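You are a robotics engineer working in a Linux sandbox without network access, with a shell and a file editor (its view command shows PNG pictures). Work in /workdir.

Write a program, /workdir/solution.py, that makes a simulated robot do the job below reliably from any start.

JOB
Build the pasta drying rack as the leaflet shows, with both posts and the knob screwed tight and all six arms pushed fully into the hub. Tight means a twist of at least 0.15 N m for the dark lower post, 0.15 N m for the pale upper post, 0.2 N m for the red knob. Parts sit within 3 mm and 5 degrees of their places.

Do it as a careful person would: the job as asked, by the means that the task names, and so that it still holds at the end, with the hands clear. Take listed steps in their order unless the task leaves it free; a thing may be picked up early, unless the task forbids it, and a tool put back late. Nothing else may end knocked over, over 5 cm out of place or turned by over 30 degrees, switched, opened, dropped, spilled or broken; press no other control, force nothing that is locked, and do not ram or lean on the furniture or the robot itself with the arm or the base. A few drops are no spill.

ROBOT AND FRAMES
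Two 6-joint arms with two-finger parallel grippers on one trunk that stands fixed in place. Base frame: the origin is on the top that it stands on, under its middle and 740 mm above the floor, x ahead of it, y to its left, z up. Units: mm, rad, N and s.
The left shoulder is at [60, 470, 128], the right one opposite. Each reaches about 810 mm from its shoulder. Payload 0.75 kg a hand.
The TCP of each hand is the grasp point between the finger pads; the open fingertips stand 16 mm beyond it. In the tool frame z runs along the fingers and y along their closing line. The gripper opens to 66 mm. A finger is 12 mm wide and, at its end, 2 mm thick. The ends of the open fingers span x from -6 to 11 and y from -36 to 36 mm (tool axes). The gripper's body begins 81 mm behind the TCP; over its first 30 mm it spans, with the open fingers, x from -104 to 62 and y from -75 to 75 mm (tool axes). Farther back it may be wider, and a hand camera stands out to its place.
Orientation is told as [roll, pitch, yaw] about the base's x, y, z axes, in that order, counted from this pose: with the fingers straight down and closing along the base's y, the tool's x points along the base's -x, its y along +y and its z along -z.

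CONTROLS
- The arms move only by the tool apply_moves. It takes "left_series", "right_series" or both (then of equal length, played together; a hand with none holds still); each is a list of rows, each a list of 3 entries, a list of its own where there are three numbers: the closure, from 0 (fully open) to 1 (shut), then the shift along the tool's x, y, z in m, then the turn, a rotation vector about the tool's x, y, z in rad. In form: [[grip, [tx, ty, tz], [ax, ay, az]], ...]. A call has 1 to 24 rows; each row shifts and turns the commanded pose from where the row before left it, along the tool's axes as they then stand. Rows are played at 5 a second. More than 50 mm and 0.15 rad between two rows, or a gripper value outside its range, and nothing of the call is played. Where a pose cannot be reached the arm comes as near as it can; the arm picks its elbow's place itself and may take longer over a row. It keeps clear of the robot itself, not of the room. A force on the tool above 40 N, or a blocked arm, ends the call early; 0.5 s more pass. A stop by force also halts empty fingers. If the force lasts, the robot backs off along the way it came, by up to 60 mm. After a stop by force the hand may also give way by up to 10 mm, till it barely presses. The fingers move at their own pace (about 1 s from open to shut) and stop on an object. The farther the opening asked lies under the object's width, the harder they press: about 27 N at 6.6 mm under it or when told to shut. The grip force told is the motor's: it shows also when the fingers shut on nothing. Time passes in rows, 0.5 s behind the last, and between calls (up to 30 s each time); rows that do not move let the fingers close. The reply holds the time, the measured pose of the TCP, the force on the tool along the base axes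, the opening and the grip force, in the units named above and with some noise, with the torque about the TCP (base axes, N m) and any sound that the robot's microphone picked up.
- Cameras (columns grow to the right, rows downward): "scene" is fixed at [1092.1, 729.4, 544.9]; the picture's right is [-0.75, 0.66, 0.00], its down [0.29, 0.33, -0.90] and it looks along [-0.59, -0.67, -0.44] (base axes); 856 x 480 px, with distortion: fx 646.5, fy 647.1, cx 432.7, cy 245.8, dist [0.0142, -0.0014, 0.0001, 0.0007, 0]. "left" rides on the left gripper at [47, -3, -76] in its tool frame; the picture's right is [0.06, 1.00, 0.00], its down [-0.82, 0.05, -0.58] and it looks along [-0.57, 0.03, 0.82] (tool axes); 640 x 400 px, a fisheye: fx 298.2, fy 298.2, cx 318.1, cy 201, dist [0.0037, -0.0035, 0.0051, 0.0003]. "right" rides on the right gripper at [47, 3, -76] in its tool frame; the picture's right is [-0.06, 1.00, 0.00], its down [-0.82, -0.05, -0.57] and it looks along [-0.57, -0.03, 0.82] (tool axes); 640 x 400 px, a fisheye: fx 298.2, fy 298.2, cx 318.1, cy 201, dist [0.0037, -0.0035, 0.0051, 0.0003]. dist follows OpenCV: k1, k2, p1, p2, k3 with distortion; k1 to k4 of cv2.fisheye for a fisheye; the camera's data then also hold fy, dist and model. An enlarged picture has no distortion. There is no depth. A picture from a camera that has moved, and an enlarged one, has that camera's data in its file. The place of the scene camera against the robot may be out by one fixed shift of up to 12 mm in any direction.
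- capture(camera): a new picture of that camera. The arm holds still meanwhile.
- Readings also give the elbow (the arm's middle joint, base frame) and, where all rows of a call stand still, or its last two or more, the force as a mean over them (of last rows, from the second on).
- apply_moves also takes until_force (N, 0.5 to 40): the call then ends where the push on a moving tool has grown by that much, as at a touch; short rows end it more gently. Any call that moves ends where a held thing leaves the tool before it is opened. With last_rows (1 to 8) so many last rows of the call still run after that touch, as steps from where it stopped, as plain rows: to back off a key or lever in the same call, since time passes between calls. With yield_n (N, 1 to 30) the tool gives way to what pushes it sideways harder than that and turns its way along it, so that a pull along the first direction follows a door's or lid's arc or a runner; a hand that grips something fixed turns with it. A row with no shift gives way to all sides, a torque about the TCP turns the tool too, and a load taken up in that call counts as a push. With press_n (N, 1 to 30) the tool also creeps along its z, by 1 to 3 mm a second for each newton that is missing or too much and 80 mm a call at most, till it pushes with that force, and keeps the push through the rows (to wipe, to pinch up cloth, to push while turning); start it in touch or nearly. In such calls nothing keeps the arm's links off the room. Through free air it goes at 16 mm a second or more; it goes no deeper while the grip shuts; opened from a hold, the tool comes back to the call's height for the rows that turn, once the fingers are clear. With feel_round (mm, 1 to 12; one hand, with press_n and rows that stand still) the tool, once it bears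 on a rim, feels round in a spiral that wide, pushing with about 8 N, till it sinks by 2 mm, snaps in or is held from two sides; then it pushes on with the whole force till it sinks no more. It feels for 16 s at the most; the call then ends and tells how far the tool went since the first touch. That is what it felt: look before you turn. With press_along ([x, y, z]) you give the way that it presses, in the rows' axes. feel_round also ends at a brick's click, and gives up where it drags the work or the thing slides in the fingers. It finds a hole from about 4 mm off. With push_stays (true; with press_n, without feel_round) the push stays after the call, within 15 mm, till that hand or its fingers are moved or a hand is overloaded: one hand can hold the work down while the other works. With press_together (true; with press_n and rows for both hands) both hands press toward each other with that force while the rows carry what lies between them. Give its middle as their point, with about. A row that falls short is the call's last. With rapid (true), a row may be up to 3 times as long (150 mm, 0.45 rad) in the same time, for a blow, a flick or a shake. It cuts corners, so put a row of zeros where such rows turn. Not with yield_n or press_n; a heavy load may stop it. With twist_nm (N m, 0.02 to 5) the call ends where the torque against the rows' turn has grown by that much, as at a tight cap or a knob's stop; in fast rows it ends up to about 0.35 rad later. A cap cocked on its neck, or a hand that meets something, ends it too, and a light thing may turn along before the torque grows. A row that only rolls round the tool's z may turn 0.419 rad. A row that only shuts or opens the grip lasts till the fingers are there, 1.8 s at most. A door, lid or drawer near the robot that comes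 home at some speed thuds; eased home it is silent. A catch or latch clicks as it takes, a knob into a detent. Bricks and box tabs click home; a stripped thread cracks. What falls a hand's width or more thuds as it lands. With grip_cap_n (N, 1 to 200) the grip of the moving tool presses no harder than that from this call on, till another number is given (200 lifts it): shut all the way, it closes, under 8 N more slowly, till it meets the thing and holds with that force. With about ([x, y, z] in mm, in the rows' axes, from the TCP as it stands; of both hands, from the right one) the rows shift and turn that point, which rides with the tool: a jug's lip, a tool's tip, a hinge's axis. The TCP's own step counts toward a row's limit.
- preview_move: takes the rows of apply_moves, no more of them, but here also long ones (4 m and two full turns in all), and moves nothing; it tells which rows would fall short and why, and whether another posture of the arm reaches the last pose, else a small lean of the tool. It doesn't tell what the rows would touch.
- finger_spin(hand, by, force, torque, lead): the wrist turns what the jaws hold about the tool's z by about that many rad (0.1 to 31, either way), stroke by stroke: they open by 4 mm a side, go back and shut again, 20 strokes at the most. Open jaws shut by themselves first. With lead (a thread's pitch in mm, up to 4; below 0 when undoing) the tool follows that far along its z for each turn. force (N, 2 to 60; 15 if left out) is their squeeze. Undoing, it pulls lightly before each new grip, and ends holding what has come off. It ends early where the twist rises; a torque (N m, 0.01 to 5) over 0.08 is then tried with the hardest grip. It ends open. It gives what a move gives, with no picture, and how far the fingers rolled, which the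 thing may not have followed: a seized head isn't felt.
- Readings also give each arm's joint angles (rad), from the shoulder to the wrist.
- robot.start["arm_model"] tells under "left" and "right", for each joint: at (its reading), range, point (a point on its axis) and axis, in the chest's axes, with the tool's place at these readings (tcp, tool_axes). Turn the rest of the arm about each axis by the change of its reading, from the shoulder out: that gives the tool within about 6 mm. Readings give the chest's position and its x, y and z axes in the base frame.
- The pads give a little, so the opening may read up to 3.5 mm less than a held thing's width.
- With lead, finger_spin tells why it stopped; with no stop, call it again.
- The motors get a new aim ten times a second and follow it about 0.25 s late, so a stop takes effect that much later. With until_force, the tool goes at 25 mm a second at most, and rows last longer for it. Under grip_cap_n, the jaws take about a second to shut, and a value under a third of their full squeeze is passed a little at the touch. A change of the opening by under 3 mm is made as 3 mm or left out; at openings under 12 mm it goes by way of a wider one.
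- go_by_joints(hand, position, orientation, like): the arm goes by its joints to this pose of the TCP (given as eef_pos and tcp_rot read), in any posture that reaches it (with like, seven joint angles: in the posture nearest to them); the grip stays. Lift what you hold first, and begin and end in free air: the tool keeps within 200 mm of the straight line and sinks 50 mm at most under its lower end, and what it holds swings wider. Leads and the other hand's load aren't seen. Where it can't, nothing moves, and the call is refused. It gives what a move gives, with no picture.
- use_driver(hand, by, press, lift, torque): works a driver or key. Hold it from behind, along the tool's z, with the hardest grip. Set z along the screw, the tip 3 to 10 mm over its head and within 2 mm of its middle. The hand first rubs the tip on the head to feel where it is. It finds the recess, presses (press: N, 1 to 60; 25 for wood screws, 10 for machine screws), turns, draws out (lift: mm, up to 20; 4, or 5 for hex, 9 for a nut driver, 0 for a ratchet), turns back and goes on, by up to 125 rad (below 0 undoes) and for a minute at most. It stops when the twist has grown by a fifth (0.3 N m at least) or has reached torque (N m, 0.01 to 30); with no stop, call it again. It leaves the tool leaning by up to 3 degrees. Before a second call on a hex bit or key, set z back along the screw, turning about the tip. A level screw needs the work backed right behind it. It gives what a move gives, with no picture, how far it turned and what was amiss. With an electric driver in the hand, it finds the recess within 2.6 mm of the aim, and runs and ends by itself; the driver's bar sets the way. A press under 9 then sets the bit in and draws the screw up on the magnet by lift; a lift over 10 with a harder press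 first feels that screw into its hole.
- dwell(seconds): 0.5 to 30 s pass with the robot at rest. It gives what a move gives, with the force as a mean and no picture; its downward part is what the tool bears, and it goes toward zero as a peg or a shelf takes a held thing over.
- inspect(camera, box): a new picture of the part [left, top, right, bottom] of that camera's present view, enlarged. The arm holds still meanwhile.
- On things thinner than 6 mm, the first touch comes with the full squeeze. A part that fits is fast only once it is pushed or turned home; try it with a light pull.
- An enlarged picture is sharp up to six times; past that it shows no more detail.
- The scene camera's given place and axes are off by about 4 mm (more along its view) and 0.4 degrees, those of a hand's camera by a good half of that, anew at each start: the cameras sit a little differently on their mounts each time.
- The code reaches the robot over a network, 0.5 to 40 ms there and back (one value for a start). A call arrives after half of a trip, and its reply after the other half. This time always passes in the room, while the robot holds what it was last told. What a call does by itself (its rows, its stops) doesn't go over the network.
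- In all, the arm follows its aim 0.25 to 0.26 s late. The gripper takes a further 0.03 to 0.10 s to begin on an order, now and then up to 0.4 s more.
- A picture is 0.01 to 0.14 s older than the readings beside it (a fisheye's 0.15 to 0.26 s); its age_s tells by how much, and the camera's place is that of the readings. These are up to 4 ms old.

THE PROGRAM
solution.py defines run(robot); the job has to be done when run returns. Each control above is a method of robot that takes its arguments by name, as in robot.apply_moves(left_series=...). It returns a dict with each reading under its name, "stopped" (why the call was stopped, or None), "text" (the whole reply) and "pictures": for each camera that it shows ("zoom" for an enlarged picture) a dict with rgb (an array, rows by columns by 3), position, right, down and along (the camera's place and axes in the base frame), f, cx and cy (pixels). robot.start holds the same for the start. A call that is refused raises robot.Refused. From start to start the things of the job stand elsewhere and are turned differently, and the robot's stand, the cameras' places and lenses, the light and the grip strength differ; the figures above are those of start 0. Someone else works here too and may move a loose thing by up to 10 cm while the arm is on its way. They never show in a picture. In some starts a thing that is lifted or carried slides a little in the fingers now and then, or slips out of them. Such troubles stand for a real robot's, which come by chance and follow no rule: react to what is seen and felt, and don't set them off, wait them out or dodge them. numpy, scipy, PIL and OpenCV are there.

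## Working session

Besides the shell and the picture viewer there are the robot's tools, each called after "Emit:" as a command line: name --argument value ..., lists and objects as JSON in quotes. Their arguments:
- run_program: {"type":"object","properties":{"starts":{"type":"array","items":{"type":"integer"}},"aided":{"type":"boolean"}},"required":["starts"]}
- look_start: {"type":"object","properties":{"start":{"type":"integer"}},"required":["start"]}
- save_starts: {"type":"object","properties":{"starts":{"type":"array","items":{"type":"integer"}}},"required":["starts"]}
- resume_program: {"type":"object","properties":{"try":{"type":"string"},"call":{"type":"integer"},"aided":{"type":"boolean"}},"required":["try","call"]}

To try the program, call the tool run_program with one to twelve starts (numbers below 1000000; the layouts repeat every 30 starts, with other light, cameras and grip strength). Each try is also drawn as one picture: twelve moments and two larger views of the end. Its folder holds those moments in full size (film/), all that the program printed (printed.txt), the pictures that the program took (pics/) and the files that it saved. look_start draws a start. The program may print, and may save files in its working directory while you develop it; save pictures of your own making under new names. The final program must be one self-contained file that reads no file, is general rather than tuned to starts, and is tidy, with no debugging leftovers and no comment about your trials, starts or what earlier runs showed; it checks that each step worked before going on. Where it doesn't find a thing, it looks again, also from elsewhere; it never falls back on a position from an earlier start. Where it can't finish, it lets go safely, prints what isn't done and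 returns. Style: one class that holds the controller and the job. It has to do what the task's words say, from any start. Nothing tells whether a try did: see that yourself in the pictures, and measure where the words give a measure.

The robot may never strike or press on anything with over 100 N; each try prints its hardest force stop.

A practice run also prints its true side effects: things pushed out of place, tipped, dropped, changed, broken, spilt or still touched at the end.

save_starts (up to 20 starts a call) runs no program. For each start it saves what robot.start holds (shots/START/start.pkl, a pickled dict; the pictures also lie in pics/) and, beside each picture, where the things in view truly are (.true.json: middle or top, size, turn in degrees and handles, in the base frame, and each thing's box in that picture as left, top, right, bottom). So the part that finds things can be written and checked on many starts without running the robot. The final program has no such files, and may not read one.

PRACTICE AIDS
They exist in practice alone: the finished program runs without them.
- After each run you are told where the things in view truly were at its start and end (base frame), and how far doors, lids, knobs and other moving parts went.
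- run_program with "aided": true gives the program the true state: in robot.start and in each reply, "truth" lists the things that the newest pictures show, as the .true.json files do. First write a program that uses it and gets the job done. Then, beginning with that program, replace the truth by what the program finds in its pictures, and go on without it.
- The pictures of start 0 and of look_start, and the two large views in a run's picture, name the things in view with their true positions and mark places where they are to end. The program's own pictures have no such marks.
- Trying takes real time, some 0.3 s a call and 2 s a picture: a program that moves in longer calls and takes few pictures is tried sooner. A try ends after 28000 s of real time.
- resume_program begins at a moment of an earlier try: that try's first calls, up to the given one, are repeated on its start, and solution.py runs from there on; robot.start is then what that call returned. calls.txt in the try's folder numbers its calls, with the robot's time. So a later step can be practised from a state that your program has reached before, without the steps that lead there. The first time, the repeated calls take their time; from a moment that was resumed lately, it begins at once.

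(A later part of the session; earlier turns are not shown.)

```bash
cd /workdir; cat src/n_handle.py; cat exp/e23.py exp/common.py; cat tools/build.py
```

```text
    # ------------------------------------------------------------ taking and setting down

    def plan_grasp(self, arm, body, goals, way=15 * EZ):
        """The easiest free grasp of a part that also brings it to one of the goal poses, coming from that far beside
        it, with the hand's camera looking along that way; or None."""
        poses, widths, costs = (np.array(column) for column in zip(*grasps(body)))
        tools = body.at @ poses
        costs = costs + np.max([joints_for(arm, t)[1] for t in (tools, backed(tools, 45), lifted(tools, 25))], axis=0)
        usable = np.flatnonzero(np.isfinite(costs))
        if not len(usable) or not len(goals):
            return None
        ends = goals[None] @ poses[usable, None]
        later = np.maximum(joints_for(arm, ends)[1], joints_for(arm, pose(way) @ ends)[1])
        later[ends[..., :3, 0] @ (way * [1, 1, 0]) < 0] = np.inf
        total = costs[usable] + later.min(1)
        for i in np.argsort(total)[:min(250, np.isfinite(total).sum())]:
            g = usable[i]
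            opening = self.free_opening(arm, body, tools[g], widths[g])
            if opening and self.free_goal(arm, ends[i], later[i], widths[g] + 14, [body], 4) is not None:
                return Record(arm=arm, pose=poses[g], width=widths[g], opening=opening, cost=total[i])
        return None

    def free_opening(self, arm, body, tool, width):
        """An opening with which the fingers can get to a grasp and close there without meeting anything, or None."""
        way, best = joints_for(arm, np.array([backed(tool, length) for length in (0, 8, 18, 30, 45)]))[0], None
        for gap in np.minimum(width + np.arange(0, 25, 6), FULL_OPENING):
            if self.clearances(arm, way[:1], gap, without=[body])[0] < 1.4:
                break
            if gap > width + 5 and self.clearances(arm, way, gap).min() > 1.4:
                best = gap
        return best if best and best >= min(width + 12, FULL_OPENING) else None

    def free_goal(self, arm, tools, costs, opening, without, most=40):
        """The index of the cheapest of the tool poses at which the hand is clear and can draw back, or None."""
        for i in np.argsort(costs)[:min(most, np.isfinite(costs).sum())]:
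            way = joints_for(arm, np.array([tools[i], backed(tools[i], 20)]))[0]
            if self.clearances(arm, way, opening, without=without).min() > 2.0:
                return i
        return None

    def near_view(self, arm, *bodies):
        return self.picture(arm.camera, np.vstack([apply(b.at, skin(b.kind)) for b in bodies]), 14.0)

    def far_view(self, *bodies):
        return self.picture(self.scene, np.vstack([apply(b.at, skin(b.kind)) for b in bodies]), 14.0)

    def unsettle(self, body, shift, turn_by):
        """Allows for a loose part having been shifted and turned on what it rests on."""
        on_side = abs(body.at[2, 2]) < 0.9
        rock, tilt = (0.25 * shift, 0.25 * turn_by) if on_side else (0.1, 0.1)
        own, spin = body.links[-1], turn_by * (on_side or body.kind in ("hub", "tray"))
        blur(own, (shift, shift, rock), (tilt, tilt, spin), about=apply(own.at @ inv(body.at), middle(body)))

    def take_stock(self):
        """Checks the loose things against new pictures, and seeks those that are not where they were. What is not found
        elsewhere is still taken to be in its old place."""
        self.park_both()
        far, fixed = self.far_views(), self.rack + [arm.load for arm in self.arms]
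        for things in (self.trays, [self.foot, self.dark, self.pale, self.hub, self.knob, *self.dowels]):
            doubted = []
            for body in (b for b in things if self.knows(b) and b not in fixed):
                self.unsettle(body, 0.7, 0.4)
                if not self.sees(body, far) and body.support[:, 1].max() >= 25:
                    doubted.append((body, body.links))
            for body, _ in doubted:
                self.forget(body)
            for body in (b for b in things if not self.knows(b)):
                self.find(body, far)
                say('sought', body.kind, self.knows(body), middle(body))
            for body, links in (pair for pair in doubted if not self.knows(pair[0])):
                body.links = links
                self.remember(body)

    def locate(self, body):
        """Measures a loose part anew. If it is not where it was, all cameras seek it."""
        if self.knows(body):
            self.unsettle(body, 3.0, 3.0)
            view = self.far_view(body)
            if self.find(body, [view]) if body is self.knob else self.sees(body, [view]):
                return
        self.forget(body)
        self.take_stock()
        if self.knows(body):
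            return
        far, side = self.far_views(), np.sign(body.at[1, 3])
        for arm in sorted((arm for arm in self.arms if not arm.load), key=lambda arm: -arm.side * side):
            for q in self.lookouts(arm):
                if self.clearances(arm, [q], arm.asked)[0] > 20 and self.route(arm, q):
                    self.travel(arm, q)
                    if self.find(body, [self.picture(arm.camera)], far):
                        self.park(arm)
                        return
            self.park(arm)
        raise RuntimeError(f"the {NAMES[body.kind]} is not to be found")

    def grip(self, body, grasp):
        """Closes the fingers on a part; tells whether they hold it."""
        arm = grasp.arm
        arm.asked = grasp.opening
        self.travel(arm, self.solved(arm, backed(body.at @ grasp.pose, 45)))
        for gap, doubt in ((14, 4.0), (0, 1.0)):
            before = middle(body)
            self.unsettle(body, doubt, doubt)
            if not self.sees(body, [self.near_view(arm, body)]):
                self.unsettle(body, 5.0, 3.0)
                if not self.sees(body, [self.picture(arm.camera), self.far_view(body)]):
                    self.forget(body)
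                    return False
            way = joints_for(arm, np.array([backed(body.at @ grasp.pose, length) for length in (0, 14)]))
            if norm(middle(body) - before) > 14 or not np.isfinite(way[1]).all():
                return False
            self.slide(arm, backed(body.at @ grasp.pose, gap), 8.0, 1.2)
        self.set_fingers(arm, 0.0)
        if not grasp.width - 5 < arm.opening < grasp.width + 3:
            self.set_fingers(arm, grasp.opening)
            self.slide(arm, backed(arm.joints.at, 40))
            return False
        return True

    def attach(self, arm, body):
        """The closing fingers centre a part between them and turn its axis parallel to the pads."""
        hold, own = inv(arm.joints.at) @ body.at, body.links[-1]
        axis = hold[:3, 2]
        pinched = hold[:3, 3] - axis * (hold[:3, 3] @ axis)
        hold = shifted(turned(hold, swing(axis, unit(axis * [1, 0, 1])), pinched), -EY * pinched[1])
        reset(own, hold)
        blur(own, (1.2, 0.4, 1.2), (1.0, 2.0, 1.0), about=np.zeros(3))
        body.links, arm.load = [arm.joints, own], body
        self.place_parts()

    def holds(self, arm):
        return arm.load is not None and arm.opening > 5.0

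    def release(self, arm, opening, parent=None):
        """Opens the fingers; the part stays where it is, on its own or as a part of the parent."""
        body, own = arm.load, arm.load.links[-1]
        reset(own, body.at if parent is None else inv(parent.at) @ body.at)
        body.links, arm.load = [own] if parent is None else [*parent.links, own], None
        self.set_fingers(arm, opening)

    def look_at_load(self, arm, rack=(), helpers=()):
        """Measures how a part sits in the fingers, in which it may have slid, and the rack under it, also with the
        helping hands' cameras. Tells whether they were seen."""
        body = arm.load
        for shift, tilt in ((0.7, 1.0), (5.0, 8.0), (8.0, 16.0)):
            blur(body.links[-1], (shift, 0.1, shift), (0.2 * tilt, tilt, 0.2 * tilt), about=np.zeros(3))
            if rack:
                blur(self.foot.links[0], (shift, shift, 0.05), (0.03, 0.03, 0))
            points = np.vstack([apply(b.at, skin(b.kind)) for b in (body, *rack[-1:])])
            points = points[points[:, 2] > body.at[2, 3] - 75] if rack else points
            views = [self.picture(camera, points, 14.0) for camera in [hand.camera for hand in (arm, *helpers)] + [self.scene]]
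            if not self.holds(arm):
                raise RuntimeError(f"the {NAMES[body.kind]} slipped out of the fingers")
            seen = self.look([body, *rack], views)
            if body in seen and len(seen) > bool(rack):
                return True
        return False

    def take(self, body, grasp):
        """Grips and lifts a part; tells whether the fingers got it."""
        arm = grasp.arm
        if not self.grip(body, grasp):
            self.park(arm)
            return False
        self.attach(arm, body)
        self.slide(arm, lifted(arm.joints.at, 25), 5.0)
        self.look_at_load(arm)
        return True

    def best_grasp(self, body, goals, way, arms):
        plans = [plan for plan in (self.plan_grasp(arm, body, goals, way) for arm in arms) if plan]
        return min(plans, key=lambda plan: plan.cost, default=None)

    def free_rests(self, body, arms):
        """Some poses, each with its rolls, in which a part would lie clear of everything and near one of the arms."""
        others, rests = [b for b in self.parts + self.fixtures if b is not body], []
        for arm in arms:
            for place in np.mgrid[250:560:25, -475:476:25, 0:1].reshape(3, -1).T:
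                toward = (arm.shoulder - place)[:2]
                for angle in rad(np.arange(-90, 91, 30)) if 230 < norm(toward) < 560 else ():
                    at = shifted(lying(body.kind, azimuth(toward) + angle), place + EZ * floor_under(others, place))
                    rests.append((at, abs(norm(toward) - 380) / 8))
        poses, costs = (np.array(column) for column in zip(*rests))
        points = skin(body.kind) @ poses[:, :3, :3].swapaxes(1, 2) + poses[:, None, :3, 3]
        points[..., 2] = points[..., 2].min(1, keepdims=True) + 12
        room = np.min([distance(b, points).min(1) for b in others], axis=0)
        best = []
        for at in (poses[i] for i in np.argsort(costs - np.minimum(room, 45)) if room[i] > 11):
            if len(best) < 28 and all(norm(at[:3, 3] - old[:3, 3]) > 70 or at[:3, 2] @ old[:3, 2] < 0.95 for old in best):
                best.append(at)
        return [spun(at, 6 if body is self.hub else 24) for at in best]

    def plan_transfer(self, body, goals, way, arms):
        """A grasp and the poses on the table from which the part can then be brought to one of the goals; or None."""
        options = []
        for rests in self.free_rests(body, arms):
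            first = self.best_grasp(body, rests, 15 * EZ, [arm for arm in self.arms if not arm.load])
            body.at = rests[0]
            second = first and self.best_grasp(body, goals, way, arms)
            self.place_parts()
            options += [(first.cost + second.cost, first, rests)] if second else []
            if len(options) == 5:
                break
        return min(options, key=lambda option: option[0])[1:] if options else None

    def fetch(self, body, choices, way=15 * EZ, arms=None):
        """Picks a part up so that it can be brought to a goal pose, from the first of several sets that allows it, and
        returns the arm that holds it. A part that lies awkwardly is first laid down in a better way."""
        arms = arms or self.arms
        self.take_stock()
        for _ in range(6):
            self.locate(body)
            grasp = next(filter(None, (self.best_grasp(body, goals, way, arms) for goals in choices)), None)
            say('grasp', body.kind, grasp and (grasp.arm.name, round(grasp.cost, 1), grasp.width, grasp.opening, round(np.degrees(np.arccos(-grasp.pose[2, 2]))), inv(grasp.pose)[:3, 3], (body.at @ grasp.pose)[2, :3]))
            if grasp:
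                if self.take(body, grasp):
                    return grasp.arm
                continue
            transfer = self.plan_transfer(body, choices[-1], way, arms)
            say('transfer', transfer and (transfer[0].arm.name, round(transfer[0].cost, 1), round(np.degrees(np.arccos(-transfer[0].pose[2, 2]))), transfer[1][0][:3, 3], transfer[1][0][:3, 2]))
            if not transfer:
                self.forget(body)
            elif self.take(body, transfer[0]):
                self.put_down(transfer[0].arm, transfer[1])
        raise RuntimeError(f"the {NAMES[body.kind]} cannot be picked up")

    def put_down(self, arm, goals):
        """Lays the load down at the handiest of the goal poses."""
        body, width = arm.load, arm.opening
        tools = goals @ inv(body.links[-1].at)
        costs = np.maximum(joints_for(arm, tools)[1], joints_for(arm, lifted(tools, 15))[1])
        best = self.free_goal(arm, tools, costs + 2 * np.abs(tools[:, 2, 1]), width + 14, [body], 150)
        if best is None:
            raise RuntimeError(f"there is no free place for the {NAMES[body.kind]}")
        self.travel(arm, self.solved(arm, lifted(tools[best], 15)))
        self.look_at_load(arm)
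        tool = goals[best] @ inv(body.links[-1].at)
        self.slide(arm, lifted(tool, 4), 5.0, 1.2)
        self.lower(arm, lifted(tool, -2.0))
        self.release(arm, width + 16)
        reset(body.links[-1], goals[best])
        allow_for_rest(body, 5.0)
        self.slide(arm, backed(arm.joints.at, 20), 8.0)
        self.park(arm)

    def lower(self, arm, tool, stride=2.5, times=1):
        """Slides toward a pose against some resistance, harder each time, but learns nothing lasting from that."""
        lead = arm.lead
        for _ in range(times):
            if self.glide([(arm, self.line(arm, tool))], stride):
                break
        arm.lead = lead
def main(robot):
    global OVERLAY
    c=RackBuilder(robot); n=start_number(robot); say('start',n); OVERLAY=True
    c.build(); say('END',dow(c))
def from_truth(c,robot,rng=np.random.default_rng(0)):
    T=robot.start['truth']; T=T['things'] if isinstance(T,dict) else T
    for b in truth_bodies(T):
        at=shifted(b.at,np.r_[rng.normal(0,1,2),0])
        c.add_body(b.kind,at,(6,6,0.3),(0.1,0.1,2 if b.kind in('arm','hub','tray') else 0))
    for side in (1,-1):
        D=sorted([b for b in c.parts if b.kind=='arm' and b.at[1,3]*side>0],key=lambda b:b.at[0,3])
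        if len(D)==3 and not any(b.kind=='tray' and b.at[1,3]*side>0 for b in c.fixtures):
            x=unit((D[2].at-D[0].at)[:3,3]*[1,1,0]); c.add_body('tray',pose(D[1].at[:3,3]*[1,1,0]-46*x,frame(EZ,x)),(6,6,0.3),(0.1,0.1,2))
    for t in T:
        if 'leaflet' in t['name']:
            R=turn(EZ*rad(wrap(t['yaw']-90,180))); c.add_body('leaflet',pose(np.r_[t['centre'][:2],0]+R[:,0]*96.5,R),0,0)
    return T
def report(c):
    for a in c.arms: say(a.name,'off',np.degrees(a.joints.errors[:6]),'wan',np.degrees(a.joints.errors[6:]),'sd',np.degrees(np.sqrt(np.diag(c.belief.covariance)[a.joints.index][:6])),'mount',a.camera.links[-1].at[:3,3])
def get(c,kind): return [b for b in c.parts if b.kind==kind][0]
def prelude(robot):
    c=RackBuilder(robot); T=from_truth(c,robot)
    for a in c.arms: c.take_bearings(a); c.calibrate_mount(a); c.park(a)
    things=c.parts+[b for b in c.fixtures if b.kind=='tray']
    V=[c.picture(c.scene,np.array([[x,y,z] for x in(330,690) for y in ys for z in (0,60)],float)) for ys in ((130,450),(-130,130),(-450,-130))]
    c.look(things,V)
    for a in c.arms:
        for q in c.lookouts(a): c.travel(a,q); c.look(things,[c.picture(a.camera)])
        c.park(a)
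    report(c); return c

def tt(c,word):
    t=[t for t in truth(c) if word in t['name']]
    return [(x['centre'],x['yaw'],x['tilt'],x['foot_top_z']) for x in t]
def st(c,a,*w): say(*w,'tool',a.joints.at[:3,3],'z',a.joints.at[:3,2],'q6 %.2f'%a.q[5],'F',a.force,'T',a.torque,'open',a.opening,a.squeeze)

STARTS={0: [334, 253, 274, 389, -625, 207], 1: [368, 254, 220, 344, -86, 219], 2: [362, 389, 296, 392, -619, 206], 3: [307, 331, 333, 290, 3, 218], 4: [352, 226, 252, 373, -656, 209], 5: [288, 303, 349, 396, -610, 205], 6: [314, 164, 266, 345, -80, 219], 7: [312, 168, 252, 366, -666, 206], 8: [399, 430, 248, 394, -614, 206], 9: [270, 763, 270, 371, -659, 206], 10: [396, 327, 249, 397, -605, 208], 11: [205, 696, 294, 380, -643, 210], 12: [430, 384, 221, 347, -70, 219], 13: [316, 275, 323, 400, -601, 205], 14: [386, 320, 253, 384, -635, 206], 15: [348, 233, 220, 335, -116, 219], 16: [290, 302, 350, 348, -64, 218], 17: [232, 786, 260, 392, -620, 209], 18: [303, 289, 343, 286, -53, 273], 19: [373, 296, 252, 385, -634, 206]}
def dow(c):
    T=tt(c,'arm'); H=tt(c,'hub')
    if not H: return 'nohub'
    h=np.array(H[0][0]); return 'hub',H[0],[('r %.1f az %.0f'%(norm((t[0]-h)[:2]),np.degrees(azimuth(t[0]-h))),t[0][2],t[3]) for t in T if t[0][2]>100],'low',[t[0] for t in T if t[0][2]<18]
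def dow(c):
    T=tt(c,'arm'); H=tt(c,'hub')
    if not H: return 'nohub'
    h=np.array(H[0][0]); out=[]
    for t in T:
        if t[0][2]>100:
            d=np.array(t[0])-h; az=azimuth(d); off=wrap(az-rad(H[0][1]),rad(60))
            out.append('az%.0f r%.1f lat%.1f z%.0f yaw%.0f t%d'%(np.degrees(az),norm(d[:2]),off*norm(d[:2]),t[0][2],wrap(t[1]-H[0][1],60),t[2]))
    return 'hub %s | '%(H[0][:3],)+' | '.join(out)+' low %s'%[t[0] for t in T if t[0][2]<18]
def start_number(robot):
    return min(STARTS,key=lambda k:norm(np.array(STARTS[k])-np.r_[robot.start['left_eef_pos'],robot.start['right_eef_pos']]))
def watch(c,f=None):
    if f is not None:
        if not WATCH_PUSH: return ''
        c.look_at_hub(c.arms,c.holes)
    w=c.hole_way(c.holes[0])
    return ' '.join(str(x) for x in ('hub',c.hub.at[:3,3].round(1),'yaw %.1f'%np.degrees(azimuth(w)),'depth',np.array([c.tip_in_hole(c.spokes[k],k)[2] for k in c.holes]).round(1),'off80',*[np.array([m@np.cross(EZ,c.hole_way(k)),m[2]]).round(1) for k in c.holes for m in [-c.on_spoke(k,80)[1]]],'|F|',[round(float(norm(a.force))) for a in c.arms]))
WATCH_PUSH=False
# usage: build.py exp.py [upto]  -> solution.py = library + dev hooks + experiment
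import sys; sys.path.insert(0,'/workdir/tools'); import dv
src=dv.source(sys.argv[2] if len(sys.argv)>2 else 'y')
out=src+'\n'+open('/workdir/tools/draw.py').read()+'\n'+open('/workdir/tools/hooks.py').read()+'\n'+open('/workdir/exp/common.py').read()+'\n'+open(sys.argv[1]).read()
compile(out,'s','exec'); open('/workdir/solution.py','w').write(out)
```

```bash
cd /workdir; cat src/e_arm.py; cat src/a_head.py | head -30; cat tools/hooks.py; cat tools/ed.py; cat tools/mocks.sh
```

```text
# ---------------------------------------------------------------- the arms' kinematics

JOINTS = [0, 1, 3, 4, 5, 6]
JOINT_ERROR, JOINT_WANDER = rad([1.0, 1.0, 1.2, 2.5, 2.5, 3.0]), rad([0.08, 0.12, 0.15, 0.2, 0.2, 0.2])


def about_y(a):
    c, s, o = np.cos(a), np.sin(a), np.zeros_like(a)
    return np.stack([c, o, s, o, o + 1, o, -s, o, c], -1).reshape(np.shape(a) + (3, 3))


def about_z(a):
    c, s, o = np.cos(a), np.sin(a), np.zeros_like(a)
    return np.stack([c, -s, o, s, c, o, o, o, o + 1], -1).reshape(np.shape(a) + (3, 3))


def make_arm(name, start):
    """Link lengths and conventions of one arm; joint angles are kept with the right arm's signs."""
    told = start["arm_model"][name]
    point, side = np.array(told["point"]), -np.sign(told["axis"][0][2])
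    sign = np.array([-side, 1, 1, -side, 1, -side])
    upper = point[3] - point[1]
    return Record(name=name, side=side, sign=sign, leaflet=None, shoulder=point[1] + start["chest position"],
                  upper=norm(upper), fore=norm(point[5] - point[3]), hand=norm(told["tcp"] - point[5]),
                  lean=np.arctan2(upper @ heading(sign[0] * told["at"][0]), upper[2]) - told["at"][1],
                  limits=np.sort(np.array(told["range"])[JOINTS] * sign[:, None], axis=1))


def skeleton(arm, q):
    """Elbow, wrist and tool pose at the joint angles q."""
    waist = about_z(q[0])
    elbow = arm.shoulder + waist @ about_y(q[1] + arm.lean)[:, 2] * arm.upper
    forearm = waist @ about_y(q[1] + q[2])
    wrist = elbow + forearm[:, 2] * arm.fore
    axes = forearm @ about_z(q[3]) @ about_y(q[4]) @ about_z(q[5])
    return elbow, wrist, pose(wrist + axes[:, 2] * arm.hand, axes)


def forward(arm, q):
    return skeleton(arm, q)[2]


def jacobian(arm, q):
    """Shift and turn of the tool (base axes) per radian of each joint."""
    elbow, wrist, tool = skeleton(arm, q)
    across = about_z(q[0])[:, 1]
    axes = np.array([EZ, across, across, unit(wrist - elbow), (tool[:3, :3] @ about_z(-q[5]))[:, 1], tool[:3, 2]])
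    origins = np.array([arm.shoulder, arm.shoulder, elbow, wrist, wrist, wrist])
    return np.vstack([np.cross(axes, tool[:3, 3] - origins).T, axes.T])


def inverse(arm, tools):
    """Joint angles (elbow up, wrist bent down) for tool poses, and by how many mm the wrist could reach farther."""
    d = tools[..., :3, 3] - tools[..., :3, 2] * arm.hand - arm.shoulder
    reach = norm(d, axis=-1)
    waist = np.arctan2(d[..., 1], d[..., 0])
    at_shoulder = np.arccos(np.clip((arm.upper ** 2 + reach ** 2 - arm.fore ** 2) / (2 * arm.upper * reach), -1, 1))
    bend = np.arccos(np.clip((reach ** 2 - arm.upper ** 2 - arm.fore ** 2) / (2 * arm.upper * arm.fore), -1, 1))
    shoulder = np.arccos(d[..., 2] / reach) - at_shoulder - arm.lean
    elbow = bend + arm.lean
    r = np.swapaxes(about_z(waist) @ about_y(shoulder + elbow), -1, -2) @ tools[..., :3, :3]
    q = np.stack([waist, shoulder, elbow, np.arctan2(r[..., 1, 2], r[..., 0, 2]), np.arccos(np.clip(r[..., 2, 2], -1, 1)),
                  np.arctan2(r[..., 2, 1], -r[..., 2, 0])], -1)
    return q, arm.upper + arm.fore - reach


# Balls that fill the arm: link (upper arm, forearm, wrist), share of its length, offset to the side, radius.
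BONES = np.array([(0, s, side, 20) for s in np.linspace(0.2, 1, 11) for side in (-33, 0, 33)]
                 + [(1, s, side * np.interp(s, (0.2, 0.65), (33, 5)), 20) for s in np.linspace(0.08, 0.56, 7) for side in (-1, 0, 1)]
                 + [(1, s, 0, 31) for s in np.linspace(0.64, 1, 5)] + [(2, s, 0, 40) for s in (0.33, 0.66, 1)])
BONE_RADII = BONES[:, 3]


def bones(arm, q, tools):
    waist = about_z(q[..., 0])
    elbow = arm.shoulder + (waist @ about_y(q[..., 1] + arm.lean))[..., 2] * arm.upper
    joints = np.stack([arm.shoulder + 0 * elbow, elbow, *(tools[..., :3, 3] - tools[..., :3, 2] * d for d in (arm.hand, 120))], -2)
    index, share = BONES[:, 0].astype(int), BONES[:, 1:2]
    return joints[..., index, :] * (1 - share) + joints[..., index + 1, :] * share + waist[..., None, :, 1] * BONES[:, 2:3]


def joints_for(arm, tools):
    """The readings at which the tool truly has these poses, and how awkward each is (infinite if out of reach)."""
    true, spare = inverse(arm, tools)
    q = true - arm.joints.errors[:6] - arm.joints.errors[6:]
    room = np.minimum(q - arm.limits[:, 0], arm.limits[:, 1] - q).min(-1)
    bend = q[..., 4]
    cost = (np.exp(-np.maximum(spare, 0) / 20) * 3 + np.exp(-np.maximum(room, 0) / 0.2) * 2 + 0.25 * q[..., 3] ** 2
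            + 0.05 * q[..., 5] ** 2 + np.exp((0.25 - bend) / 0.2) * 2)
    cost = np.where((spare > 2.5) & (room > 0.05) & (bend > 0.25), cost, np.inf)
    near = np.isfinite(cost)
    if arm.leaflet is not None:
        gap = (distance(arm.leaflet, bones(arm, true[near], tools[near])) - BONE_RADII).min(-1)
        cost[near] += np.where(gap > 5, 2 * np.exp(-np.maximum(gap, 0) / 12), np.inf)
    return q, cost


def true_pose(arm, q):
    return forward(arm, q + arm.joints.errors[:6] + arm.joints.errors[6:])


def box_points(low, high, step=18.0):
    axes = [np.linspace(a, b, int(np.ceil((b - a) / step)) + 1) for a, b in zip(low, high)]
    grid = np.stack(np.meshgrid(*axes), -1).reshape(-1, 3)
    return grid[(np.isclose(grid, low) | np.isclose(grid, high)).any(1)]


def finger_points():
    """Points over one finger, with y counted from its pad."""
    levels = [(z, *(np.interp(z, FINGER_SECTIONS[:, 0], FINGER_SECTIONS[:, k]) for k in (1, 2, 3)))
              for z in (15, 10, 4, -3, -11, -20, -30, -42, -56)]
    return np.unique(np.vstack([box_points((low, 0, z), (high, thick, z), 14.0) for z, low, high, thick in levels]), axis=0)


FINGER = finger_points()
HOUSING = np.vstack([box_points((-30, -72, -105), (30, 72, -72)), box_points((30, -20, -92), (62, 20, -66)),
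                     box_points((-104, -25, -135), (-40, 25, -85))])


def arm_points(arm, q, opening):
    """Points over the arm and its hand, and the room (mm) that each needs round it."""
    q = q + arm.joints.errors[:6] + arm.joints.errors[6:]
    tool, finger = forward(arm, q), FINGER + EY * opening / 2
    points = np.vstack([apply(tool, np.vstack([finger, finger * [1, -1, 1], HOUSING])), bones(arm, q, tool)])
    return points, np.r_[np.zeros(2 * len(finger)), np.full(len(HOUSING), 7.0), BONE_RADII]
"""Builds the pasta drying rack with two soft arms, guided by fitting the parts' outlines to camera pictures."""
from types import SimpleNamespace as Record

import cv2
import numpy as np
from scipy.spatial import ConvexHull, cKDTree
from scipy.spatial.transform import Rotation

EX, EY, EZ = np.eye(3)
DOWN = np.diag([-1.0, 1.0, -1.0])
rad = np.radians
norm = np.linalg.norm


# ---------------------------------------------------------------- poses (4 x 4 matrices, mm)

def unit(v):
    return v / (norm(v, axis=-1, keepdims=True) + 1e-12)


def turn(v):
    """Rotation matrix of a rotation vector."""
    angle = float(np.sqrt(v[0] * v[0] + v[1] * v[1] + v[2] * v[2]))
    if angle < 1e-12:
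        return np.eye(3)
    k = np.array([[0, -v[2], v[1]], [v[2], 0, -v[0]], [-v[1], v[0], 0]]) / angle
    return np.eye(3) + np.sin(angle) * k + (1 - np.cos(angle)) * k @ k


def rotvec(r):
import time,traceback,pickle,os
np.set_printoptions(precision=2,suppress=True,linewidth=220)
LOG=[]; TXT=open('log.txt','w'); BASE=[0]; KEEP_PICS=False; OVERLAY=False
def say(*a):
    print('[%d]'%(len(LOG)+BASE[0]),*[('%.2f'%x if isinstance(x,float) else x) for x in a],file=TXT); TXT.flush()
_call=RackBuilder.call
def call(self,name,**kw):
    t0=time.time(); r=_call(self,name,**kw); t0=time.time()-t0
    d={k:v for k,v in r.items() if k not in('pictures','truth')}; d['call']=name; d['real']=t0; d['kw']=kw; d['n']=len(LOG)+1+BASE[0]
    d['aim']=[a.aim.copy() for a in self.arms]; d['q']=[a.q.copy() for a in self.arms]; d['lead']=[a.lead.copy() for a in self.arms]
    if KEEP_PICS: d['pics']=r.get('pictures')
    LOG.append(d); self.reply={k:v for k,v in r.items() if k!='pictures'}
    if 'heard' in r['text'] or 'sound' in r['text'].lower(): say('  TEXT',[l for l in r['text'].split('\n') if 'heard' in l or 'sound' in l.lower()])
    if r.get('stopped'): say('  STOP',r['stopped'])
    return r
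RackBuilder.call=call
_look=RackBuilder.look
def look(self,bodies,views):
    views=[v for v in views if v is not None]; before=[b.at.copy() for b in bodies]; tools=[a.joints.at.copy() for a in self.arms]
    t=time.time(); r=_look(self,bodies,views); n=len(LOG)+BASE[0]
    say('  look %.1fs'%(time.time()-t),' '.join('%s%s%s'%(b.kind,'+' if b in r else '-',getattr(b,'support',np.zeros(0)).astype(int).tolist())+('%s'%(b.at[:3,3]-p[:3,3]).round(1) if len(bodies)<4 else '') for b,p in zip(bodies,before)).replace(', ','/') if len(bodies)<6 else '%d of %d'%(len(r),len(bodies)),'tool',*['%.1f'%norm(a.joints.at[:3,3]-p[:3,3]) for a,p in zip(self.arms,tools)])
    if OVERLAY and views:
        ims=[draw(v,chained(v.links),[b for b in bodies]) for v in views]; ims=[cv2.resize(i,(int(i.shape[1]*560/i.shape[0]),560)) for i in ims]
        cv2.imwrite('look_%04d.jpg'%n,np.hstack(ims),[1,85])
    return r
RackBuilder.look=look
def checkpoint(c,name):
    r=c.robot; c.robot=None; n=len(LOG)+BASE[0]; pickle.dump((n,c.__dict__),open('state_%s.pkl'%name,'wb')); c.robot=r; say('CHECKPOINT',name,n)
def resumed(robot,path):
    c=RackBuilder.__new__(RackBuilder); BASE[0],d=pickle.load(open(path,'rb')); c.__dict__.update(d); c.robot=robot
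    for a in c.arms: a.sent=a.asked
    return c
def truth(c,cam='scene'):
    T=c.call('capture',camera=cam).get('truth',[]); T=T['things'] if isinstance(T,dict) else T
    return T
def tell(c,*words):
    say('truth',[(t['name'],t['centre'],t['yaw'],t['tilt']) for t in truth(c) if any(w in t['name'] for w in words)])
def run(robot):
    t=time.time(); pickle.dump(robot.start,open('start.pkl','wb'))
    try: main(robot)
    except Exception: say(traceback.format_exc()); print(traceback.format_exc()[-300:])
    say('real',time.time()-t); pickle.dump(LOG,open('log.pkl','wb'))
_explore=RackBuilder.explore
def explore(self,arm,*a):
    t=time.time(); r=_explore(self,arm,*a); say('explore',arm.name,r and len(r),'%.1fs'%(time.time()-t)); return r
RackBuilder.explore=explore
def rep(f,a,b,n=1):
    p='/workdir/src/'+f; s=open(p).read(); assert s.count(a)>=1,(f,a); assert n==0 or s.count(a)==n,(f,a,s.count(a)); open(p,'w').write(s.replace(a,b))
#!/bin/bash
# tools/mocks.sh N... : runs the mock on each, prints troubles
for n in "$@"; do echo $n; done | xargs -P 2 -I{} sh -c 'MOCKDIR=/workdir/scratch/mock{} timeout 500 python3 /workdir/tools/mock.py {} 2>&1 | tail -1 > /tmp/mock{}.out; grep "^\[.*\(TROUBLE\|skipped\|explore\|transfer\)\|^[A-Za-z]*Error" /workdir/scratch/mock{}/log.txt | cut -c1-110 | tr "\n" ";" | cut -c1-500 >> /tmp/mock{}.out'
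for n in "$@"; do cat /tmp/mock$n.out | tr "\n" " "; echo; done
```

```bash
cd /workdir; for s in 13 11 19 8; do echo == $s; grep -a -E "TROUBLE|DONE|STOP|sought|drag|PAIR" runs/027_start$s/log.txt | cut -c1-200 | head -40; done
```

```text
== 13
[45]   STOP stopped in row 14 (left hand): the held thing left the tool; the commanded pose is now the measured one
[55] sought foot True [456.56  90.57  18.23]
[205] DONE dark 0.89 [([438.0, 82.0, 81.0], -64.0, 0, [24.0, 137.0])] None
[268] TROUBLE add_to_rack the left arm cannot reach its goal ne 2037, in screw_tight
[349] DONE pale 1.44 [([438.0, 83.0, 193.0], 101.0, 0, [124.0, 261.0])] None
[357] sought hub True [ 465.11 -208.5    22.79]
[380] TROUBLE add_to_rack the hub cannot be brought to its place as it is held Traceback (most recent call last):
[433] DONE hub 1.30 [([439.0, 83.0, 232.0], 40.0, 0, [214.0, 250.0])] None
[465] sought knob False [350. 200.  17.]
[524] TROUBLE add_to_rack the left arm cannot reach its goal ne 2037, in screw_tight
[624] DONE knob 1.50 [([438.0, 86.0, 267.0], 13.0, 0, [250.0, 283.0])] None
[624] PAIR None (2, 5) 100.32
[768] TROUBLE straighten the right arm cannot reach its goal Traceback (most recent call last):
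[780] TROUBLE straighten the right arm cannot reach its goal Traceback (most recent call last):
[790] TROUBLE straighten the right arm cannot reach its goal 
[803] TROUBLE straighten the right arm cannot reach its goal 
[812] TROUBLE straighten the right arm cannot reach its goal 
[822] TROUBLE straighten the right arm cannot reach its goal 
== 11
[182]   STOP stopped in row 11 (left hand): the held thing left the tool; the commanded pose is now the measured one
[182] TROUBLE add_to_rack the fingers have lost the part that they were turning Traceback (most recent call last):
[190] sought foot False [452.85 130.47  18.51]
[213] TROUBLE add_to_rack the foot is not to be found Traceback (most recent call last):
[218] sought foot False [535.53  52.27  18.49]
[241] TROUBLE add_to_rack the foot is not to be found 
[246] sought foot False [535.74  53.55  18.5 ]
[269] TROUBLE add_to_rack the foot is not to be found 
[274] sought foot False [533.74  59.87  18.5 ]
[297] TROUBLE add_to_rack the foot is not to be found 
[302] sought foot False [533.72  59.88  18.51]
[325] TROUBLE add_to_rack the foot is not to be found 
== 19
[194] DONE dark -0.12 [([397.0, -16.0, 81.0], 153.0, 0, [24.0, 137.0])] None
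[308] DONE pale 0.88 [([398.0, -17.0, 193.0], 73.0, 0, [124.0, 261.0])] None
[362] DONE hub 0.80 [([398.0, -17.0, 232.0], 161.0, 0, [214.0, 250.0])] None
[506]   STOP stopped in row 9 (right hand): the held thing left the tool; the commanded pose is now the measured one
[506] TROUBLE add_to_rack the fingers have lost the part that they were turning Traceback (most recent call last):
[550] DONE knob 1.49 [([370.0, -39.0, 267.0], -131.0, 0, [250.0, 283.0])] None
[550] PAIR None (0, 3) 100.42
[668]   STOP stopped in row 5 (left hand): the force on the tool passed its limit at 40 N (the readings are from after the stop); the commanded pose is now the measured one
[693]   STOP stopped in row 3 (left hand): the force on the tool passed its limit at 40 N (the readings are from after the stop); the commanded pose is now the measured one
[743] TROUBLE straighten a wooden arm does not stand straight Traceback (most recent call last):
[793] PAIR DONE 0 hub ([374.0, -39.0, 232.0], 48.0, 0) | az48 r82.1 lat-0.1 z227 yaw0 t19 | az-132 r82.1 lat-0.1 z227 yaw0 t12 low []
[793] PAIR None (1, 4) 107.33
[922]   STOP stopped in row 4 (left hand): the force on the tool passed its limit at 40 N (the readings are from after the stop); the commanded pose is now the measured one
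[979] PAIR DONE 1 hub ([376.0, -40.0, 232.0], -16.0, 0) | az-16 r82.0 lat0.6 z226 yaw0 t19 | az164 r82.0 lat0.6 z227 yaw0 t12 | az45 r82.0 lat1.4 z227 yaw1 t3 | az-136 r82.0 lat0.0 z228 yaw0 t6 low []
[979] PAIR None (2, 5) 103.71
[1039] TROUBLE fit_pair a wooden arm did not stay in its hole Traceback (most recent call last):
[1052] sought arm False [ 610.28 -313.54    8.53]
[1055] sought arm True [ 559.72 -278.7    24.41]
[1058] sought arm False [ 619.72 -276.17   20.24]
[1081] TROUBLE fit_pair the wooden arm is not to be found Traceback (most recent call last):
[1094] sought arm True [ 566.71 -259.     34.15]
[1098] sought arm True [ 565.01 -264.44   30.55]
[1101] sought arm True [ 647.06 -279.99   14.69]
[1104] sought arm True [ 614.93 -271.35   25.13]
[1107] sought arm True [ 646.93 -279.69   14.62]
[1110] sought arm False [ 604.13 -309.45    9.72]
[1133] TROUBLE fit_pair the wooden arm is not to be found 
[1146] sought arm True [ 645.96 -283.31   13.66]
[1150] sought arm False [ 592.68 -313.13    8.25]
[1173] TROUBLE fit_pair the wooden arm is not to be found 
[1186] sought arm True [ 563.15 -264.89   30.77]
[1190] sought arm False [ 601.58 -313.4     7.9 ]
[1213] TROUBLE fit_pair the wooden arm is not to be found 
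[1226] sought arm True [ 645.81 -281.52   13.72]
[1230] sought arm True [ 571.53 -242.68   39.01]
[1233] sought arm True [ 563.41 -265.08   29.06]
[1236] sought arm False [ 596.78 -226.32    6.02]
[1259] TROUBLE fit_pair the wooden arm is not to be found 
== 8
[226] DONE dark 0.16 [([377.0, 12.0, 81.0], 58.0, 0, [24.0, 137.0])] None
[339] DONE pale 0.91 [([379.0, 13.0, 193.0], 86.0, 0, [124.0, 261.0])] None
[420] DONE hub 1.13 [([379.0, 14.0, 232.0], -140.0, 0, [214.0, 250.0])] None
[571] DONE knob 1.32 [([379.0, 15.0, 267.0], 168.0, 0, [250.0, 283.0])] None
[571] PAIR None (5, 2) 99.95
[753] PAIR DONE 0 hub ([380.0, 14.0, 232.0], 164.0, 0) | az44 r82.0 lat0.0 z227 yaw0 t13 | az-136 r82.0 lat0.0 z228 yaw0 t12 low []
[753] PAIR None (0, 3) 103.70
[854] TROUBLE fit_pair a wooden arm did not stay in its hole Traceback (most recent call last):
[871] sought arm False [ 504.26 -230.39   10.77]
[874] sought arm False [496.45 293.94  10.27]
[926] TROUBLE fit_pair the right arm cannot reach its goal  line 2339, in fit_pair
[1057] PAIR DONE 1 hub ([386.0, 12.0, 232.0], 106.0, 0) | az-13 r81.0 lat1.6 z226 yaw1 t14 | az166 r82.5 lat-0.1 z227 yaw0 t12 | az47 r82.1 lat1.4 z227 yaw1 t11 | az-134 r82.0 lat-0.0 z228 yaw0 t12 lo
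[1057] PAIR None (1, 4) 106.02
[1062] sought arm False [ 545.65 -243.64    7.37]
[1108] sought arm False [ 514.21 -228.95    1.62]
[1112] sought arm False [ 547.16 -244.98    8.84]
[1135] TROUBLE fit_pair the wooden arm is not to be found Traceback (most recent call last):
[1152] sought arm False [528.39 354.19   7.52]
[1155] sought arm False [527.68 348.53  11.02]
[1178] TROUBLE fit_pair the wooden arm is not to be found Traceback (most recent call last):
[1195] sought arm False [527.11 349.71  10.19]
[1198] sought arm False [ 507.07 -231.98   12.07]
[1221] TROUBLE fit_pair the wooden arm is not to be found 
[1238] sought arm False [528.47 354.02   7.79]
[1241] sought arm False [526.74 350.64   9.92]
[1264] TROUBLE fit_pair the wooden arm is not to be found 
[1281] sought arm False [ 543.95 -241.53    5.82]
[1284] sought arm False [ 547.63 -345.39   17.1 ]
[1307] TROUBLE fit_pair the wooden arm is not to be found 
[1324] sought arm False [ 546.21 -344.64   16.7 ]
[1327] sought arm False [ 550.37 -347.71   19.6 ]
[1350] TROUBLE fit_pair the wooden arm is not to be found 
```

```bash
cd /workdir; cat tools/replay.py; cat tools/lg.py; cat tools/dv.py; ls runs/027_start13/*.pkl; sed -n 1,400p runs/027_start13/log.txt | grep -a -v "look" | head -20; for s in 3 19 11 10 5 8 9 14 17 1 2 13; do echo -n "$s: "; grep -a "DONE dark" runs/027_start$s/log.txt | cut -c1-60; done
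```

```text
# python3 tools/replay.py RUN CALL METHOD [skip [checkpoint 'code using c']] -> scratch/rp_RUN_CALL.pkl = (builder dict, args) on entering METHOD once CALL calls are made
import sys,os,pickle,json,glob
run,N,method=sys.argv[1],int(sys.argv[2]),sys.argv[3]; skip=[int(sys.argv[4]) if len(sys.argv)>4 else 0]
D='/workdir/runs/'+run; W='/workdir/scratch/rp_%s_%d'%(run,N); os.makedirs(W,exist_ok=True); os.chdir(W); RUN=run
exec(compile(open(D+'/solution.py').read(),D+'/solution.py','exec'))
REC=pickle.load(open(D+'/log.pkl','rb')); FILES=[f for f in sorted(glob.glob(D+'/pics/*.png'),key=lambda f:int(os.path.basename(f).split('_')[0])) if not os.path.basename(f).startswith('000')]
class Rep:
    Refused=KeyError
    def __init__(s):
        s.start=pickle.load(open(D+'/start.pkl' if os.path.exists(D+'/start.pkl') else '/workdir/shots/%s/start.pkl'%RUN.split('start')[1],'rb')); s.i=0
    def __getattr__(s,name):
        if name.startswith('__'): raise AttributeError(name)
        def f(**kw):
            pic=('inspect','capture')
            if name not in pic and REC[s.i]['call'] in pic: return dict([d for d in REC[:s.i] if d['call'] not in pic][-1])
            while name in pic and REC[s.i]['call'] not in pic: ME[0].note_readings(REC[s.i]); s.i+=1
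            d=dict(REC[s.i]); s.i+=1; POS[0]=s.i
            if name in('inspect','capture'):
                p=FILES.pop(0); j=json.load(open(p[:-3]+'json')); j['rgb']=cv2.imread(p)[...,::-1].copy(); d['pictures']={os.path.basename(p)[:-4].split('_')[1]:j}
            return d
        return f
_m=getattr(RackBuilder,method)
def hook(self,*a,**k):
    if POS[0]>=N:
        if skip[0]==0:
            self.robot=None; pickle.dump((self.__dict__,a,k),open(W+'.pkl','wb')); print('saved at',POS[0],flush=True); os._exit(0)
        skip[0]-=1
    return _m(self,*a,**k)
setattr(RackBuilder,method,hook); checkpoint=lambda *a:None
ME=[None]; POS=[0]; _c=RackBuilder.call
def call2(self,*a,**k): ME[0]=self; return _c(self,*a,**k)
RackBuilder.call=call2; R=Rep()
if len(sys.argv)>5:
    c=resumed(R,D+'/state_%s.pkl'%sys.argv[5]); R.i=POS[0]=BASE[0]; del FILES[:sum(d['call'] in('inspect','capture') for d in REC[:R.i])]
    RackBuilder.build_stand=lambda s:None; RackBuilder.__init__=lambda s,r:s.__dict__.update(c.__dict__); exec(sys.argv[6])
else: main(R)
import sys,time,copy,glob,os; sys.path.insert(0,'/workdir/tools'); import dv; dv.load(globals()); exec(open('tools/draw.py').read()); exec(open('tools/fake.py').read())
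def state(path):
    c=RackBuilder.__new__(RackBuilder); n,d=pickle.load(open(path,'rb')); c.__dict__.update(d); return c
def log(run): return pickle.load(open(f'runs/{run}/log.pkl','rb'))
def rp(name):
    c=RackBuilder.__new__(RackBuilder); d,a,k=pickle.load(open(f'scratch/rp_{name}.pkl','rb')); c.__dict__.update(d); return c,a,k
# dev helpers: load library + logs
import sys,os,glob,pickle,json
ROOT='/workdir'
def source(upto='z'):
    return '\n'.join(open(f).read() for f in sorted(glob.glob(ROOT+'/src/*.py')) if os.path.basename(f)[0]<=upto)
def load(g,upto='y'):
    open(ROOT+'/scratch/lib.py','w').write(source(upto)); exec(compile(source(upto),ROOT+'/scratch/lib.py','exec'),g)
    g['np'].set_printoptions(precision=2,suppress=True,linewidth=200)
runs/027_start13/log.pkl
runs/027_start13/start.pkl
runs/027_start13/state_dark.pkl
runs/027_start13/state_hub.pkl
runs/027_start13/state_knob.pkl
runs/027_start13/state_pair0.pkl
runs/027_start13/state_pale.pkl
[0] start 13
[45]   STOP stopped in row 14 (left hand): the held thing left the tool; the commanded pose is now the measured one
[55] sought foot True [456.56  90.57  18.23]
[81] grasp dark ('right', np.float64(1.0), np.int64(29), np.float64(53.0), 35, array([37.41,  0.  , 49.15]), array([-0.57, -0.  , -0.82]))
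[98] witness 1 [102.08 175.75  75.29]
[108] hover [-0.09 -0.2  40.48] [-0.16  0.36]
[112] down [-0.05  0.17 29.57] [-0.14  0.02] [3.5 5.5 5.7]
[117] sits True 5.58 [-0.12  0.03] [-0.16 -0.09]
[120] stroke left 19 32.00
[124] held False [-0.6  0.1  0.6] [ 293.07 -521.4   258.8 ]
[131]   end [ 1.8   1.52 -2.74] T [-0.09 -0.05  0.2 ] F [-6.2  6.3 -0.8] 29.50
[135] gap 1 5.09 [413.65  53.43  -1.32] [-0.07 -0.02] [-0.16 -0.08]
[136]   end [ 1.35  0.49 -1.5 ] T [-0.27 -0.06  0.23] F [-17.1  15.1  -6.5] 29.50
[140] gap 1 4.68 [413.31  53.67  -1.36] [-0.02 -0.02] [-0.14 -0.06]
[141]   end [ 2.16  0.88 -1.31] T [-0.18 -0.04  0.18] F [-14.   12.9  -5.1] 29.50
[145] gap 1 4.18 [413.23  53.81  -1.4 ] [-0.01 -0.03] [-0.19 -0.05]
[146]   end [ 1.55  0.34 -1.41] T [-0.12 -0.12  0.16] F [-4.4  5.3 -0.4] 29.50
[150] gap 1 3.78 [413.06  53.89  -1.44] [ 0.04 -0.02] [-0.18 -0.05]
[152]   end [ 1.82  0.83 -1.41] T [ 0.12  0.09 -0.02] F [-3.6  5.4  0.4] 29.50
[156] gap 1 3.28 [412.88  54.08  -1.47] [ 0.07 -0.01] [-0.18 -0.04]
3: [209] DONE dark 0.50 [([407.0, -33.0, 81.0], -53.0, 0, [24.0
19: [194] DONE dark -0.12 [([397.0, -16.0, 81.0], 153.0, 0, [24.
11: 10: [182] DONE dark 0.60 [([407.0, 17.0, 81.0], 165.0, 0, [24.0,
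5: [403] DONE dark 0.83 [([399.0, 68.0, 81.0], 132.0, 0, [24.0,
8: [226] DONE dark 0.16 [([377.0, 12.0, 81.0], 58.0, 0, [24.0, 
9: [301] DONE dark 0.63 [([426.0, 34.0, 81.0], 129.0, 0, [24.0,
14: [206] DONE dark 0.42 [([430.0, -12.0, 81.0], 116.0, 0, [24.0
17: [220] DONE dark 0.55 [([449.0, -30.0, 81.0], -21.0, 0, [24.0
1: [203] DONE dark 0.57 [([421.0, -12.0, 81.0], 91.0, 0, [24.0,
2: [170] DONE dark 0.68 [([403.0, 45.0, 81.0], 169.0, 0, [24.0,
13: [205] DONE dark 0.89 [([438.0, 82.0, 81.0], -64.0, 0, [24.0,
```

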